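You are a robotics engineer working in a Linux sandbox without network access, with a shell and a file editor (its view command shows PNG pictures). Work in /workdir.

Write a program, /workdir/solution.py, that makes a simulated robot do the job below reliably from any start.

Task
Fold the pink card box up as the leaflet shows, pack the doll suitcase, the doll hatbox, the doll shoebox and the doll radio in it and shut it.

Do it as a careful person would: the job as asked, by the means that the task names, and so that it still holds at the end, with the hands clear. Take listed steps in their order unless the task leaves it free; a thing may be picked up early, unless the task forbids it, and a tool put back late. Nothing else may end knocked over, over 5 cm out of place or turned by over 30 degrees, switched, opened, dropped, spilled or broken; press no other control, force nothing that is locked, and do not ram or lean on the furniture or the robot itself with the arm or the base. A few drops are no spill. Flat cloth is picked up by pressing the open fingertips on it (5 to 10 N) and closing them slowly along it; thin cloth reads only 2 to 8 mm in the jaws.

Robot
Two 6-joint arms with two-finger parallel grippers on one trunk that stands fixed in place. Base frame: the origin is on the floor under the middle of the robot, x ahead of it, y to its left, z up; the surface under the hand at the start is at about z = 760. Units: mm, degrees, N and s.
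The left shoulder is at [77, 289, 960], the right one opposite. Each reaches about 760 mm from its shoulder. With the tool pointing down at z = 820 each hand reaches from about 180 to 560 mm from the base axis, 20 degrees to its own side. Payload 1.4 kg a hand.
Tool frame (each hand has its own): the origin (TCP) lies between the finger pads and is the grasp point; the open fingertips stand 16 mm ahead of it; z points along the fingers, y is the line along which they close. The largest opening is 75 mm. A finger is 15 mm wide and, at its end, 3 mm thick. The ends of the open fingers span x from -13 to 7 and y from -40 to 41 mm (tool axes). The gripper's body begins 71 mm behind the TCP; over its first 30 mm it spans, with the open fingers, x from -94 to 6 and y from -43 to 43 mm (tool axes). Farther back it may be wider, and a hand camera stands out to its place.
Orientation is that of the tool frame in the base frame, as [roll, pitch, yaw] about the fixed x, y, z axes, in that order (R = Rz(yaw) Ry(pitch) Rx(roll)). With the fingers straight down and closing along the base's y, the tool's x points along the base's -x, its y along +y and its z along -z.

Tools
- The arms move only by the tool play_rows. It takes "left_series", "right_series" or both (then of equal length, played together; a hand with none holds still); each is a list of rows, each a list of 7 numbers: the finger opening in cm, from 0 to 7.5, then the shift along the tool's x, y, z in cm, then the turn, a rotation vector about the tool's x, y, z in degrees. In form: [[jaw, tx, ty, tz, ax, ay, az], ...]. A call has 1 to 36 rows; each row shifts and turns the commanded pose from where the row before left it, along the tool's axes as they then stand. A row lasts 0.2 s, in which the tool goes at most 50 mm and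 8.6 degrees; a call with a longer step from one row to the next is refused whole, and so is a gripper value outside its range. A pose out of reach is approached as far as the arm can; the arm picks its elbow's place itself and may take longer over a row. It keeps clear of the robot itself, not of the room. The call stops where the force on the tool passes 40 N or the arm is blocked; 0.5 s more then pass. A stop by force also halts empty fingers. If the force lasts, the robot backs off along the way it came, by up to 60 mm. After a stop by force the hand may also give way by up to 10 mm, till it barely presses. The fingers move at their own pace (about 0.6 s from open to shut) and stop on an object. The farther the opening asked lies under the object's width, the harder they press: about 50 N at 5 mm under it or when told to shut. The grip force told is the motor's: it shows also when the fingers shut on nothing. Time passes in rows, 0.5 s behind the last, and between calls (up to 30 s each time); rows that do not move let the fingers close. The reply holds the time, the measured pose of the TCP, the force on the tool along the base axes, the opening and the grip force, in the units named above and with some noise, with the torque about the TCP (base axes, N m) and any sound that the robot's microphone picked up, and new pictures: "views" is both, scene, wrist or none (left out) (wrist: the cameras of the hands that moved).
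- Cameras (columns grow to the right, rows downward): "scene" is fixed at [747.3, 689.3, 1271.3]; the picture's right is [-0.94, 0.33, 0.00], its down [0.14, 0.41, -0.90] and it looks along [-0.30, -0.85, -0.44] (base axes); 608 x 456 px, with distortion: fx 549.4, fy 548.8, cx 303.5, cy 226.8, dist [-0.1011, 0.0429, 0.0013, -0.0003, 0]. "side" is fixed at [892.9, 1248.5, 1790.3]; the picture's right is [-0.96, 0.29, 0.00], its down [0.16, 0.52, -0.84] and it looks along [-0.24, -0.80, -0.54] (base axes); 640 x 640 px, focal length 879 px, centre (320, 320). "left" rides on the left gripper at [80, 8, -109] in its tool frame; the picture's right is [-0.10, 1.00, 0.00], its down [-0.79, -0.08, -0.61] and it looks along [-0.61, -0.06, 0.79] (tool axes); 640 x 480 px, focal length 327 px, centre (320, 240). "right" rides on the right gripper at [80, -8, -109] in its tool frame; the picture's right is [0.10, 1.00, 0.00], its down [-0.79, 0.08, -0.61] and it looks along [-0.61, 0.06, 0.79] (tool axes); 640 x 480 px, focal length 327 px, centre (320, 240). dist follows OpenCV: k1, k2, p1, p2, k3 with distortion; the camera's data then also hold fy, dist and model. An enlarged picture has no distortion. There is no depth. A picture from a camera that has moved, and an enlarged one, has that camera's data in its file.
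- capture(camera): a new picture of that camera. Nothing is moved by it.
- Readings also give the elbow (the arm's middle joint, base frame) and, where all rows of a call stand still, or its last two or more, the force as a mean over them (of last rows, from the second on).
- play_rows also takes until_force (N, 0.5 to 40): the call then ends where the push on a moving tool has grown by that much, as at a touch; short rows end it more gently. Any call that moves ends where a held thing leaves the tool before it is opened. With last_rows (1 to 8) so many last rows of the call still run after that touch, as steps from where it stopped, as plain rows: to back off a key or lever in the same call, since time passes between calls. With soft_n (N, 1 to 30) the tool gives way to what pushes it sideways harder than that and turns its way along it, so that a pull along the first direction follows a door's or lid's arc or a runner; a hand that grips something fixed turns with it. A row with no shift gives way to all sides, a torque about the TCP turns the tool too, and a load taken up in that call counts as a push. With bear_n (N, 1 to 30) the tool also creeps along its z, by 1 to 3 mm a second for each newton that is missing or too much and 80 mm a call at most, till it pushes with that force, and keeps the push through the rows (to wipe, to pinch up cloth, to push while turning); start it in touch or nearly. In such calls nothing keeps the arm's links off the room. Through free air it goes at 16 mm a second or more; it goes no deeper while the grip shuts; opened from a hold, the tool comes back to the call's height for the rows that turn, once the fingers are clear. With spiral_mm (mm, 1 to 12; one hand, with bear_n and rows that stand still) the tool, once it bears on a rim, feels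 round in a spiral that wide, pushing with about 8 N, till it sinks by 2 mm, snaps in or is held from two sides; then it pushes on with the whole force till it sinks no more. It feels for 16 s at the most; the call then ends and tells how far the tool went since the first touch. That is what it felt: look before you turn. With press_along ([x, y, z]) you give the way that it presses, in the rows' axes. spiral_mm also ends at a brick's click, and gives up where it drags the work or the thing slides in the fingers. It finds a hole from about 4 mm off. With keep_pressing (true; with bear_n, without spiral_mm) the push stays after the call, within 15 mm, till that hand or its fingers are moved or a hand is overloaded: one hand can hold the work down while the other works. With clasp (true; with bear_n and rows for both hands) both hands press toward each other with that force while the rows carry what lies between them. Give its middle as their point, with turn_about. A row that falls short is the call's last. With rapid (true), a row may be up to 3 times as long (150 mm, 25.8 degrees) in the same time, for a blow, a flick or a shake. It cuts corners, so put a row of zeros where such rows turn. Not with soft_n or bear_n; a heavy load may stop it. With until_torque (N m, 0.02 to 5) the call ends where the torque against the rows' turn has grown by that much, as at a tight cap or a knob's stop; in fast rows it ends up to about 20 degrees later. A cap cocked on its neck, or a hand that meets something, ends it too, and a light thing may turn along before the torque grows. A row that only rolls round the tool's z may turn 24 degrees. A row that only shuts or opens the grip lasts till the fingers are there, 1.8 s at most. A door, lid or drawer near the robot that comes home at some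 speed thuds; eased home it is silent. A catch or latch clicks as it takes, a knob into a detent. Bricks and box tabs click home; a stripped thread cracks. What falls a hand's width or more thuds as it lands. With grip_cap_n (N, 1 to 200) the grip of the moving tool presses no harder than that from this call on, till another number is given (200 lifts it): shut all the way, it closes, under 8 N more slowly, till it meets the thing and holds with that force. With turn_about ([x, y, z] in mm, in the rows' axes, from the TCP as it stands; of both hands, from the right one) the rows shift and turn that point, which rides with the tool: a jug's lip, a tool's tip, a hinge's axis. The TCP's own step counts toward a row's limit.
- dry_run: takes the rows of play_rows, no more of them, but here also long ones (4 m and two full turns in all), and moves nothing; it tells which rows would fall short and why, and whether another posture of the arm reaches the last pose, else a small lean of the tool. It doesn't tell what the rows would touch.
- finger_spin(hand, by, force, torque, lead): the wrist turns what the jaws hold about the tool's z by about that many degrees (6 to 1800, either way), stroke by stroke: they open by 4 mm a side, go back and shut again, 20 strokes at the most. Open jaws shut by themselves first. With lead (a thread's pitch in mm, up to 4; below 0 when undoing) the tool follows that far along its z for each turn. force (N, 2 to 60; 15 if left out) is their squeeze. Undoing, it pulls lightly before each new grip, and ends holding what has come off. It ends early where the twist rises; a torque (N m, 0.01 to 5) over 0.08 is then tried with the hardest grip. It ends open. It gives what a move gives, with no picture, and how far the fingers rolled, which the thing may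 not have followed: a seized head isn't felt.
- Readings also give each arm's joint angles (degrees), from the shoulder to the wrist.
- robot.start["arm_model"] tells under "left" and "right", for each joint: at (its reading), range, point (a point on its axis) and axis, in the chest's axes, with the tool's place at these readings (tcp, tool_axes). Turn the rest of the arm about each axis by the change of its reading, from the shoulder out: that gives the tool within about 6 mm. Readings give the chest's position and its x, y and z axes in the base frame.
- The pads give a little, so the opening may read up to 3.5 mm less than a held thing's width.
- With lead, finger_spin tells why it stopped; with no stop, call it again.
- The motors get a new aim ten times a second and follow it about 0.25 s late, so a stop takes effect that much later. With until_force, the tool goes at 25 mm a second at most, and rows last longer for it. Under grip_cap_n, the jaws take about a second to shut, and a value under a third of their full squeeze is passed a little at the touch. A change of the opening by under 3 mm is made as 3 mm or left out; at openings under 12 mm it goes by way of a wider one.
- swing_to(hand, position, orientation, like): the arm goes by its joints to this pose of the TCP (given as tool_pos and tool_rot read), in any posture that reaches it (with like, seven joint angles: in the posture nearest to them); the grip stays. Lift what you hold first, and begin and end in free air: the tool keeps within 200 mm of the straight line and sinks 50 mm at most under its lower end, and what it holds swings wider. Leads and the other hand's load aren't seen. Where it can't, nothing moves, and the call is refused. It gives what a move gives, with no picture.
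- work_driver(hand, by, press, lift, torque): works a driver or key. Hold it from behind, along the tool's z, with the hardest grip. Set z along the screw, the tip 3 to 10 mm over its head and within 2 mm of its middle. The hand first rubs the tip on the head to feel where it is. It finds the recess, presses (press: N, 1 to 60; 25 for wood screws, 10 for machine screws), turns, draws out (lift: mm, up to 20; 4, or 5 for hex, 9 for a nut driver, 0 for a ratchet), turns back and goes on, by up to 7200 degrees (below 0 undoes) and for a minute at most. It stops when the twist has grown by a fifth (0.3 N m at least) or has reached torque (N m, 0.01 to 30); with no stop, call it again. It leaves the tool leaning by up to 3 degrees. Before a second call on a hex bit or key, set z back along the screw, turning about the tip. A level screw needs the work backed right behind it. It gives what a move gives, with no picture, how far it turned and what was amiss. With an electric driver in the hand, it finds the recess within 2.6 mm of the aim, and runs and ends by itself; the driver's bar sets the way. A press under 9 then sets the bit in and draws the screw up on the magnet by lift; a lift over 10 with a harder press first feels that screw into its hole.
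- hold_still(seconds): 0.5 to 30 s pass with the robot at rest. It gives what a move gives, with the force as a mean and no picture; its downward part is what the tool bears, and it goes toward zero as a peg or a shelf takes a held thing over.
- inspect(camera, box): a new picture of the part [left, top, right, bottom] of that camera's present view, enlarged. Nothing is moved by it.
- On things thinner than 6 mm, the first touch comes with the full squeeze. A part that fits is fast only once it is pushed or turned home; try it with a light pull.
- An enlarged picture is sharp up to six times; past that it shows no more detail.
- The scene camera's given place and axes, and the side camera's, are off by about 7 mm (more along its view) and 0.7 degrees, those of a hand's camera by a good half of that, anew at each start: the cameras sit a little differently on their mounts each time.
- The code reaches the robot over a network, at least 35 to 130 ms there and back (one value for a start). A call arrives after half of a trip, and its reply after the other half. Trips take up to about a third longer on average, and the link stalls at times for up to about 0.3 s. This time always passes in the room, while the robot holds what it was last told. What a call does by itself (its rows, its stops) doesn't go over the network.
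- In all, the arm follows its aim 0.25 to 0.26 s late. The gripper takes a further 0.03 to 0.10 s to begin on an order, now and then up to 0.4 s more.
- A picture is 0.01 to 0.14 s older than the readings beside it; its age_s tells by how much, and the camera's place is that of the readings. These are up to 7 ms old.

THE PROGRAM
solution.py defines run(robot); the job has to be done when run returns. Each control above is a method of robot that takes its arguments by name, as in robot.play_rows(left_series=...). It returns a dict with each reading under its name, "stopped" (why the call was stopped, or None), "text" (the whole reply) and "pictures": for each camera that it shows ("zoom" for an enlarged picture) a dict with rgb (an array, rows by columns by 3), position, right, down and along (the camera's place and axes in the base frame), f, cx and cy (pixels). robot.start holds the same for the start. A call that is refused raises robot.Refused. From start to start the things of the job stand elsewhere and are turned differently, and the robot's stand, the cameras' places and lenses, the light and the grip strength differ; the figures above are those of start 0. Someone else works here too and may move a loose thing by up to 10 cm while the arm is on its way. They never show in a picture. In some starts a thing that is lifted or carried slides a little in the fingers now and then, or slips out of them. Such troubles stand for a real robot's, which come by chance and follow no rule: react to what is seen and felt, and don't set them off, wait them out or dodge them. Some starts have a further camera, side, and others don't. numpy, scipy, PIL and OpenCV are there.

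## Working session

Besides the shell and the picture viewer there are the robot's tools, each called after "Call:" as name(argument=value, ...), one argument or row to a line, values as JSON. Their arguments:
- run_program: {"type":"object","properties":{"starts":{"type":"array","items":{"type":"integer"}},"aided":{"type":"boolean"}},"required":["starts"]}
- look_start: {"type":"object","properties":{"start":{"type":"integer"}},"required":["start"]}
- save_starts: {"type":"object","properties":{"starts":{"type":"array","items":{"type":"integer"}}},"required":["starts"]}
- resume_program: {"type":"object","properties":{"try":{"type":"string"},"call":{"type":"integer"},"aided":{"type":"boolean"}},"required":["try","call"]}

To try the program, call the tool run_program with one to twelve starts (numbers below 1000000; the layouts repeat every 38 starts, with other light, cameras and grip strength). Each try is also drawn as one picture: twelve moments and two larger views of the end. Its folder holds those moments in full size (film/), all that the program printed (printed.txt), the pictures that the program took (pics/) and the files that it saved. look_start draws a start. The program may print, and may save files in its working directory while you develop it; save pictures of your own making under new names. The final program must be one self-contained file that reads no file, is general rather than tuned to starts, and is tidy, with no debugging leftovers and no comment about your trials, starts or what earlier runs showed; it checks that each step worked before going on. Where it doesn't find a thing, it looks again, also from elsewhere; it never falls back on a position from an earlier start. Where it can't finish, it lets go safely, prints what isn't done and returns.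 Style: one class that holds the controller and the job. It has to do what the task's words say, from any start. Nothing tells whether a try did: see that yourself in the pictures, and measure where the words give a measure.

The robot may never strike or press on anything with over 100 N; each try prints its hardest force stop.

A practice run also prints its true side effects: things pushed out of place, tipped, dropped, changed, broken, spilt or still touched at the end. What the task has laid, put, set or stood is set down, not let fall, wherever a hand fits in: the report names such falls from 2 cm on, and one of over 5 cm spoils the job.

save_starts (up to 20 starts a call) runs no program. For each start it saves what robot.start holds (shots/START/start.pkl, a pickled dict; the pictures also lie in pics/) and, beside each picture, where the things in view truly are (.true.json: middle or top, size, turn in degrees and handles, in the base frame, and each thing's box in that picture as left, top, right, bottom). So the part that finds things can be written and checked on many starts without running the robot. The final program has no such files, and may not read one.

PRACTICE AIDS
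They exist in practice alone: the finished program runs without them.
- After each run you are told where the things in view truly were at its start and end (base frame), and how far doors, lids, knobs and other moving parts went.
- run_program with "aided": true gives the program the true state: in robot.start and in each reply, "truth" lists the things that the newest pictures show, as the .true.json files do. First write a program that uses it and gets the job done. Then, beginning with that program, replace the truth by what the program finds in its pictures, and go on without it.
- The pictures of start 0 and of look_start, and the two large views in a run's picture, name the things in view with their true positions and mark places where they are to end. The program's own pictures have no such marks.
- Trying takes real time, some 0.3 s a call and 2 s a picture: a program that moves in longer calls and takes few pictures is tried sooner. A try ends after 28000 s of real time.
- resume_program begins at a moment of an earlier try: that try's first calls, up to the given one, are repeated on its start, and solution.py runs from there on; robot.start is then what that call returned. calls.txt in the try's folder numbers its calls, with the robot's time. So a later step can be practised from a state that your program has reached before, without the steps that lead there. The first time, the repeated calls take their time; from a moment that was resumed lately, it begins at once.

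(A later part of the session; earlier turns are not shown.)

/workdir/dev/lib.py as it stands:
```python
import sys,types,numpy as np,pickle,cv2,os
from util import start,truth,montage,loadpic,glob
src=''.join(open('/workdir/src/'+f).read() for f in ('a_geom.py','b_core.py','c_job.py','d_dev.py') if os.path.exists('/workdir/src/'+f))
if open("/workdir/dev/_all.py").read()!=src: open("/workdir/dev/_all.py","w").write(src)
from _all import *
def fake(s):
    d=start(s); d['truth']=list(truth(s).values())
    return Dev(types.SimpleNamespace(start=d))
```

Call:
resume_program(
  try="069_start34",
  call=594,
  aided=true,
)

```text
start 34: the program ran to its end; ended at 1358 s after 382 calls; force stops 0; side effects: none; picture: runs/070_start34/film.png
truly, at the start (base frame, mm): pink card box middle [370.0, -38.0, 761.0], turned -139.0 degrees; doll suitcase middle [594.0, 218.0, 773.0], turned -151.0 degrees; pink card box inside top [371.0, -39.0, 763.0], turned -139.0 degrees; doll hatbox middle [512.0, 175.0, 773.0], turned -155.0 degrees; doll shoebox middle [631.0, 140.0, 773.0], turned -162.0 degrees; doll radio middle [547.0, 101.0, 772.0], turned -149.0 degrees; pink card box right side middle [279.0, -118.0, 761.0], turned to 0.0 degrees (shut 90.0, open 0.0); pink card box right back ear middle [342.0, -189.0, 761.0], turned to 0.0 degrees (shut 90.0, open 0.0); pink card box right front ear middle [215.0, -44.0, 761.0], turned to -0.0 degrees (shut 90.0, open 0.0); pink card box left front ear middle [396.0, 115.0, 761.0], turned to -0.0 degrees (shut 90.0, open 0.0); pink card box back wall middle [433.0, -110.0, 761.0], turned to -0.0 degrees (shut 90.0, open 0.0); pink card box front wall middle [306.0, 34.0, 761.0], turned to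 -0.0 degrees (shut 90.0, open 0.0); pink card box inner wall middle [270.0, 75.0, 761.0], turned to -0.0 degrees (shut 90.0, open 0.0); pink card box wall top middle [288.0, 55.0, 761.0], turned to -0.0 degrees (shut 90.0, open 0.0); pink card box right lid wing middle [412.0, -253.0, 761.0], turned to 0.0 degrees (shut 90.0, open 0.0); pink card box lid middle [493.0, -178.0, 761.0], turned to -0.0 degrees (shut 90.0, open 0.0)
truly, at the end (base frame, mm): pink card box middle [333.0, 66.0, 761.0], turned -166.0 degrees; doll suitcase middle [364.0, 105.0, 772.0], turned -150.0 degrees; pink card box inside top [333.0, 64.0, 763.0], turned -166.0 degrees; doll hatbox middle [282.0, 31.0, 772.0], turned 176.0 degrees; doll shoebox middle [392.0, 59.0, 772.0], turned 117.0 degrees; doll radio middle [285.0, 83.0, 771.0], turned 178.0 degrees; red dress doll right arm middle [353.0, -433.0, 876.0], turned to 45.5 degrees (shut 0.0, open 170.0); red dress doll right leg middle [345.0, -404.0, 858.0], turned to 66.0 degrees (shut 0.0, open 90.0); red dress doll head middle [359.0, -458.0, 870.0], turned to 0.3 degrees (shut 0.0, open 50.0); red dress doll middle [355.0, -438.0, 858.0], turned -141.0 degrees; red dress doll left arm middle [339.0, -444.0, 849.0], turned to 44.2 degrees (shut 0.0, open 170.0); toy swing middle [353.0, -424.0, 865.0], turned -125.0 degrees; red dress doll left leg middle [349.0, -403.0, 837.0], turned to 25.0 degrees (shut 0.0, open 90.0); swing seat middle [351.0, -413.0, 829.0], turned to 5.1 degrees (shut 0.0, open 45.0); pink card box lid flap middle [377.0, -113.0, 916.0], turned to -23.6 degrees (shut 90.0, open 0.0); pink card box wall top middle [317.0, 132.0, 810.0], turned to 80.4 degrees (shut 90.0, open 0.0)
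truly, parts that move: pink card box right side turns from 90 (shut) to 0 (open) degrees: 0 at the start, 0 to 90.5 on the way, 90 at the end; pink card box right back ear turns from 90 (shut) to 0 (open) degrees: 0 at the start, 0 to 102.8 on the way, 88.4 at the end; pink card box right front ear turns from 90 (shut) to 0 (open) degrees: -0 at the start, -0 to 89.6 on the way, 89.6 at the end; pink card box left front ear turns from 90 (shut) to 0 (open) degrees: -0 at the start, -0 to 91.1 on the way, 89.6 at the end; pink card box back wall turns from 90 (shut) to 0 (open) degrees: -0 at the start, -0.6 to 91 on the way, 24.4 at the end; pink card box front wall turns from 90 (shut) to 0 (open) degrees: -0 at the start, -0 to 90.6 on the way, 89.5 at the end; pink card box inner wall turns from 90 (shut) to 0 (open) degrees: -0 at the start, -0 to 109.8 on the way, 98.7 at the end; pink card box wall top turns from 90 (shut) to 0 (open) degrees: -0 at the start, -0 to 80.8 on the way, 80.4 at the end
the fingers missed the suitcase
the box has no place where the arms reach it
the box has no place where the arms reach it
the box has no place where the arms reach it
the box has no place where the arms reach it
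the box has no place where the arms reach it
the box has no place where the arms reach it
the box has no place where the arms reach it
the box has no place where the arms reach it
not done: wingL, flap, lid
t=1358 real 1387 cpu 101
```

```bash
cd /workdir/dev; python lg.py 070; python lg.py 070 34 594 720 | grep -v "STEP\|unpin" | cut -c1-125; echo ...; python lg.py 070 34 850 960 | grep -v "STEP" | cut -c1-125 | grep -A40 "lid_move\|shut_lid" | head -40
```

```text
070_start34 back@594=29 suitcase@624 !(the fingers missed the suitcase) suitcase@657 hatbox@688 shoebox@717 radio@746 lid@775=63 wingL@859=8 wingL@889=8 !(the box has no place where the arms reac) wingL@905=8 !(the box has no place where the arms reac) wingL@914=8 !(the box has no place where the arms reac) wingL@923=8 !(the box has no place where the arms reac) wingL@932=8 !(the box has no place where the arms reac) wingL@941=8 !(the box has no place where the arms reac) wingL@950=8 !(the box has no place where the arms reac) wingL@959=8 !(the box has no place where the arms reac) t 1336
 chose right q [40 19 130 27 85 -65] lean 7 at [93 171 26] hold (([-25 , -8, 18]), 48) 1s
 look 45 box off [0 -2 0]
610 l pin tip [-22 -9 -2] err [0 -7 -4] F [0 0 15] w 0
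612 r take tip [92 172 11] err [0 3 0] F [-1 0 1] w 36
615 r break_back tip [99 68 94] err [7 18 9] F [4 6 1] w 3 back=81 lid=-2 box [333 56 -168]
617 r break_back tip [98 117 77] err [6 -5 2] F [1 -2 1] w 3 back=44 lid=11
620 r let_go tip [94 116 120] err [0 0 0] F [0 0 -1] w 36 back=29 lid=-0
 look 46 box off [1 -1 -1]
 chose left q [45 20 128 17 72 -46] lean 19 at [50 -18 24] hold None 0s
 item suitcase True [597 221 30 4] off [3 3] 1 z 773 tilt 0
635 l carry tip [-284 -102 80] err [-2 1 2] F [5 -2 0] w 68
 item suitcase True [597 222 29 4] off [3 4] 0 z 773 tilt 0
638 l carry tip [-284 -103 78] err [-2 0 0] F [-2 1 0] w 68
640 l carry tip [-298 -105 24] err [-5 1 13] F [4 -1 4] w 68
642 l lead tip [-299 -103 23] err [-6 3 13] F [0 0 3] w 68
 miss [6 -3 -13]
644 l lead tip [-300 -104 23] err [-12 6 21] F [-4 2 5] w 68
 miss [7 -3 -13]
646 l lead tip [-300 -103 21] err [-18 8 27] F [0 -1 7] w 68
 miss [7 -3 -11]
649 l set_down tip [-296 -108 13] err [-3 -1 2] F [0 0 1] w 0
652 l set_down tip [-285 -102 76] err [-2 1 -3] F [1 -1 -1] w 54
 item suitcase False [597 222 29 4] off [-1 58] 16 z 773 tilt 0
 item suitcase True [602 163 11 4] off [4 -1] -2 z 773 tilt 0
TROUBLE the fingers missed the suitcase
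 look 47 box off [1 -1 -1]
 chose left q [36 24 122 12 86 -23] lean 20 at [-39 -26 30] hold None 0s
 item suitcase True [600 161 13 4] off [2 -3] 0 z 773 tilt 0
664 l carry tip [-278 -56 78] err [0 0 -6] F [1 0 -1] w 75
 item suitcase True [600 161 13 4] off [2 -3] 0 z 773 tilt 0
667 l carry tip [-281 -58 82] err [-3 -1 -2] F [-4 3 0] w 75
669 l carry tip [-285 -45 17] err [-2 0 1] F [0 0 1] w 75
671 l lead tip [-286 -47 17] err [-2 -1 2] F [-3 2 0] w 75
 miss [2 1 -2]
673 l lead tip [-284 -46 16] err [-3 -1 2] F [-2 0 0] w 75
 miss [1 0 0]
676 l carry tip [-280 -60 78] err [-2 -3 -6] F [2 -1 -1] w 61
 look 48 box off [1 -1 -1]
684 l set_down tip [-43 -24 15] err [0 -1 -1] F [-1 -1 1] w 61
687 l set_down tip [-43 -24 84] err [-1 -1 0] F [0 -1 -2] w 72
 item suitcase True [368 92 745 4] off [2 -1] -3 z 772 tilt 0
 chose left q [44 29 116 32 86 102] lean 1 at [56 30 23] hold None 0s
 item hatbox True [512 179 0 4] off [-1 4] -25 z 773 tilt 0
695 l carry tip [-201 -83 80] err [-1 -1 2] F [3 -2 0] w 69
 item hatbox True [513 180 0 4] off [0 5] -25 z 773 tilt 0
698 l carry tip [-202 -83 81] err [-1 0 2] F [5 -3 0] w 69
700 l carry tip [-201 -83 9] err [0 0 0] F [2 0 0] w 69
702 l lead tip [-201 -82 9] err [0 0 1] F [0 -1 -1] w 69
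 miss [0 0 -1]
705 l carry tip [-202 -83 75] err [-1 0 -3] F [1 -1 -1] w 43
 look 49 box off [1 -1 -1]
713 l set_down tip [57 27 8] err [1 -3 0] F [0 -1 1] w 43
716 l set_down tip [56 28 75] err [0 -2 -1] F [0 0 -1] w 56
 item hatbox True [284 17 691 4] off [1 -2] -25 z 772 tilt 0
 chose left q [34 30 117 5 73 -26] lean 30 at [-56 26 24] hold None 0s
 item shoebox True [638 137 14 4] off [4 6] 1 z 773 tilt 0
...
855 r shut_lid tip [1 9 104] err [-1 2 1] F [0 0 0] w 0 back=82 lid=63 flap=-35 wingL=8
 look 54 box off [0 4 0]
 chose right q [18 57 68 61 89 94] lean 4 at [-108 203 18] hold (([65, 207, 19]), 20) 0s
 look 55 box off [-1 4 0] back=17 lid=82 flap=-69 rearR=88 rearL=94
873 l pin tip [63 196 -9] err [2 -9 -11] F [5 4 23] w 0 lid=44 flap=-35
875 l pin tip [65 198 -7] err [4 -7 -9] F [0 1 20] w 0 back=18
877 r fold_flat tip [-130 213 3] err [1 5 4] F [-2 0 0] w 60
879 r fold_flat tip [-40 215 13] err [48 7 -14] F [-2 0 1] w 30 lid=43 flap=-38 box [333 54 -168]
881 r squash tip [-41 223 1] err [26 8 -6] F [-1 0 7] w 30 back=15 lid=42 flap=-43 box [336 62 -170]
883 r squash tip [-41 224 1] err [25 1 -1] F [0 -1 12] w 30
885 r fold_flat tip [-131 211 59] err [1 3 -1] F [-1 0 -2] w 30 back=18 flap=-23 box [334 67 -166]
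 look 56 box off [0 -2 0]
891 l unpin tip [68 210 32] err [-1 -2 -3] F [0 -1 -2] w 0 back=22
TROUBLE the box has no place where the arms reach it
893 l withdraw tip [68 217 33] err [-1 1 -1] F [0 0 0] w 0
896 l withdraw tip [70 212 45] err [0 0 0] F [0 -3 -2] w 18
898 r withdraw tip [-99 220 64] err [1 2 0] F [-5 -1 1] w 30
901 r withdraw tip [-112 224 150] err [-11 3 2] F [-2 0 1] w 48
 look 57 box off [0 -1 -1]
TROUBLE the box has no place where the arms reach it
907 l withdraw tip [69 213 45] err [0 0 -2] F [0 3 -1] w 18
910 l withdraw tip [71 210 49] err [0 0 0] F [0 2 0] w 36
 look 58 box off [0 -1 -1]
TROUBLE the box has no place where the arms reach it
916 l withdraw tip [70 212 49] err [-1 2 0] F [0 2 0] w 36
919 l withdraw tip [70 210 54] err [0 0 0] F [-1 2 0] w 54
 look 59 box off [0 -1 -1]
TROUBLE the box has no place where the arms reach it
925 l withdraw tip [70 212 54] err [0 2 0] F [0 3 0] w 54
928 l withdraw tip [70 211 58] err [0 0 0] F [0 2 0] w 72 back=24
 look 60 box off [0 -1 -1]
TROUBLE the box has no place where the arms reach it
934 l withdraw tip [69 210 54] err [0 0 -4] F [1 -2 0] w 72
937 l withdraw tip [71 210 56] err [0 0 0] F [-1 3 0] w 75
 look 61 box off [0 -1 -1]
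TROUBLE the box has no place where the arms reach it
943 l withdraw tip [70 212 54] err [-1 3 -2] F [0 2 1] w 75
946 l withdraw tip [70 209 58] err [0 0 0] F [0 0 0] w 75
 look 62 box off [0 -1 -1]
TROUBLE the box has no place where the arms reach it
```

```bash
cd /workdir/dev; python lg.py 070 34 775 856 | grep -v "STEP\|miss" | cut -c1-125; python lk.py 070 34 53 t
```

```text
 chose right q [4 35 98 52 70 32] lean 21 at [-2 261 77] hold (([13, -78, 63]), 51) 0s
 look 52 box off [1 -1 -1]
785 l pin tip [11 -69 47] err [2 -1 -3] F [1 -2 14] w 0
787 r shut_lid tip [4 255 68] err [1 4 3] F [1 -1 1] w 0
791 r shut_lid tip [1 12 116] err [-2 -3 33] F [1 6 16] w 0 front=91 back=91 lid=41
793 l shut_lid tip [7 -118 74] err [-2 -1 -2] F [1 1 -1] w 0 front=90 rearL=97 wingL=73
 chose left q [13 -3 140 27 76 88] lean 18 at [-1 -102 101] hold None 0s
 look 53 box off [1 -1 -1] lid=43 rearR=103 rearL=103 wingL=60
801 l shut_lid tip [1 -93 85] err [0 0 -3] F [0 -1 1] w 0 lid=45 wingL=55
803 l shut_lid tip [-4 -73 91] err [-4 8 4] F [0 -2 1] w 0 lid=48 wingL=49
805 r shut_lid tip [-1 6 103] err [-4 -9 19] F [2 2 6] w 0 lid=51 wingL=43
807 l lead tip [-5 -73 92] err [-5 8 5] F [0 1 0] w 0 wingL=41
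809 l lead tip [1 -80 88] err [-3 7 4] F [-1 1 0] w 0 lid=52 rearL=102 wingL=40
811 l shut_lid tip [1 -75 76] err [-3 7 2] F [1 -1 1] w 0 rearL=101
813 r shut_lid tip [-1 8 99] err [-4 -8 16] F [0 1 4] w 0 wingL=39
815 l lead tip [1 -76 76] err [-3 7 2] F [2 0 0] w 0 rearL=99
817 l shut_lid tip [1 -65 69] err [-3 9 3] F [0 -2 2] w 0 lid=53 flap=54
819 r shut_lid tip [0 7 98] err [-4 -8 15] F [0 3 6] w 0 rearL=98
821 l lead tip [0 -66 68] err [-3 9 3] F [0 -1 -1] w 0 wingL=38
823 l shut_lid tip [1 -60 56] err [-3 6 2] F [-1 -4 0] w 0 flap=72 rearL=96
825 r shut_lid tip [0 6 97] err [-4 -8 17] F [3 5 7] w 0 lid=54 flap=71 wingL=36
827 l lead tip [1 -62 56] err [-2 5 1] F [-1 -3 -1] w 0
829 l lead tip [2 -62 55] err [-1 2 -1] F [3 -7 -2] w 0
831 l lead tip [2 -62 54] err [0 -1 -4] F [-1 -6 -4] w 0 flap=73 rearL=95
833 l shut_lid tip [2 -61 55] err [1 -4 -4] F [2 -8 -3] w 0
835 r lead tip [0 6 95] err [-4 -5 22] F [2 5 13] w 0 lid=55 flap=72 wingL=35
837 r lead tip [0 4 93] err [-3 0 28] F [2 9 15] w 0 lid=57 flap=68 wingL=32
839 r lead tip [0 3 92] err [-3 5 35] F [4 12 18] w 0 flap=67
841 r lead tip [-1 -7 54] err [-4 3 14] F [2 7 12] w 0 lid=90 flap=-81 sideL=89 rearL=96 wingL=-19 box [334 54 -168]
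843 r lead tip [-1 -6 56] err [-4 -3 7] F [-3 2 7] w 0
845 r lead tip [-1 -3 56] err [-4 -6 0] F [-2 0 3] w 0 flap=-80 box [335 52 -168]
847 l shut_lid tip [-2 -89 88] err [-3 -1 0] F [1 0 -1] w 0 flap=-37 rearL=95
849 r lead tip [-2 0 55] err [-6 -7 3] F [-1 -2 7] w 0 back=90
851 r lead tip [-3 0 55] err [-6 -7 6] F [0 -1 9] w 0
853 r lead tip [-2 0 54] err [-5 -6 8] F [0 0 8] w 0
855 r shut_lid tip [1 9 104] err [-1 2 1] F [0 0 0] w 0 back=82 lid=63 flap=-35 wingL=8
 look 54 box off [0 4 0]
['shut_lid', 'advance'] ['back', 'lid'] true [  0.  90.  80.  99.  91.  43.  53.  90.  90. 103.  88.  91.  90. 103.  60.] sd [2.  2.  0.1]
left [-0.1  0.6 -0.8  2.9  3.1 -2.  -0.2 -2.5 -3.9 -0.1  0.3 -0.2  5.7 -8.8 -3.8 -0.  -0.5]
right [ 0.1  0.6 -0.  -1.7 -1.1  0.7 -2.2  1.1  3.7 -0.4 -0.2  0.4 -3.5 -4.4  1.4 -0.2 -0.7]
```

View /workdir/m1.png

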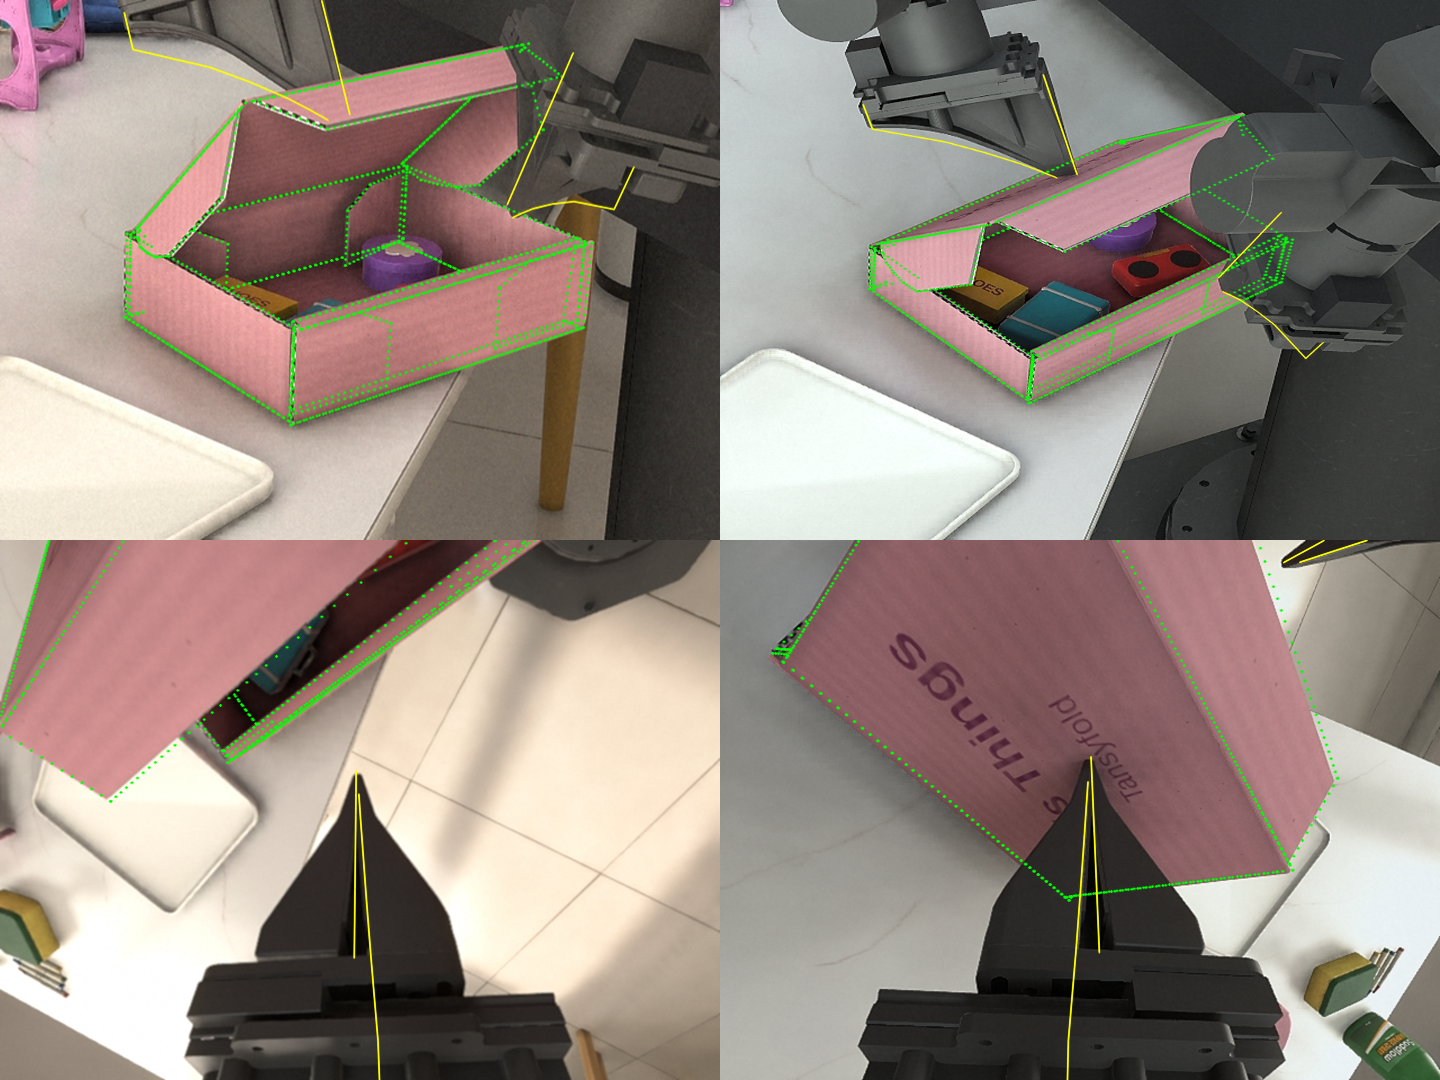

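```bash
cd /workdir/src; wc -l a_geom.py b_core.py c_job.py d_dev.py; grep -n "def \|^class " c_job.py
```

```text
   508 a_geom.py
   696 b_core.py
   918 c_job.py
   131 d_dev.py
  2253 total
4:    def options(self, hand, move, count):
35:    def pins(self, region):
45:    def holds(self, move):
54:    def card_clear(self, poses, move):
60:    def choose(self, moves, busy=None):
96:    def arrange(self, moves, busy=None):
116:    def confirm(self):
122:    def bring(self, ends, margin=10):
141:    def pin(self, hold, press):
150:    def unpin(self):
160:    def upright(self, across, lean, pitch=35, count=1500):
169:    def edge_stroke(self, name, length, along, top, region, press):
189:    def break_crease(self, hand, move, force):
204:    def squash(self, hand, move):
216:    def fold_flat(self, moves, tries):
243:    def lead(self, hand, places, forces, tip, jaws=None, offset=0, along_force=False):
258:    def grip(self, name, spots, inward, slant, shapes, count=2500, opening=36, pivot=0, **more):
275:    def take(self, hand, move, force=200):
279:    def let_go(self, hand, opening=36, way=45):
284:    def tipping_moves(self, top):
290:    def break_front(self, moves, _):
300:    def touching(self, name, spots, shapes, axes, side=0):
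314:    def ear_move(self, name):
338:    def fold_ear(self, moves, _):
347:    def steer(self, hand, move, keys):
358:    def roll_move(self):
388:    def roll_front(self, moves, _):
397:    def seat_tabs(self, hand, seat):
420:    def tab_move(self):
428:    def press_tabs(self, moves, _):
432:    def prods(self, direction, least, best, count=4000):
442:    def back_moves(self, top=88):
448:    def break_back(self, moves, _):
457:    def on_panel(self, name, y, gap=0., **creases):
462:    def lid_move(self):
479:    def tuck_move(self):
494:    def shut_lid(self, moves, _):
497:        def on_lid(lid):
500:        def pressing(lid, force):
529:    def item_frame(self, name):
534:    def put(self, name, foot, yaw):
538:    def packed(self, name):
543:    def picks(self, name, steepest, count=4000):
561:    def lays(self, name, steepest, feet, yaws, merit, count=1500, **more):
575:    def fetch_moves(self, name, count=3000):
586:    def pack_moves(self, name, count=6000):
598:    def spot(self, name, hand):
605:    def seek(self, name):
613:    def carry(self, moves, _):
618:        def pick():
623:        def holding():
626:        def set_down(places, axes):
668:    def wall_grips(self, shapes):
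675:    def within_reach(self, poses, moves, count=90):
699:    def chances(self, poses, moves):
701:        def chance(count):
712:    def tilt(self):
716:    def ways(self):
741:    def make_room(self, groups):
769:    def steps_in_reach(self, groups):
780:    def can(self, step):
787:    def way_back(cost, node):
795:    def shift_box(self, pose):
802:    def slide(self, poses):
808:            def grips(count):
832:    def steps(self):
834:        def fold(name, least, rest, moves, action, **more):
835:            def done():
842:        def side(name):
845:        def ear(name):
848:        def wing(name, left, right):
852:        def pack(name):
866:    def advance(self, groups):
880:    def withdraw(self):
892:    def work(self):
894:        def to_do():
```

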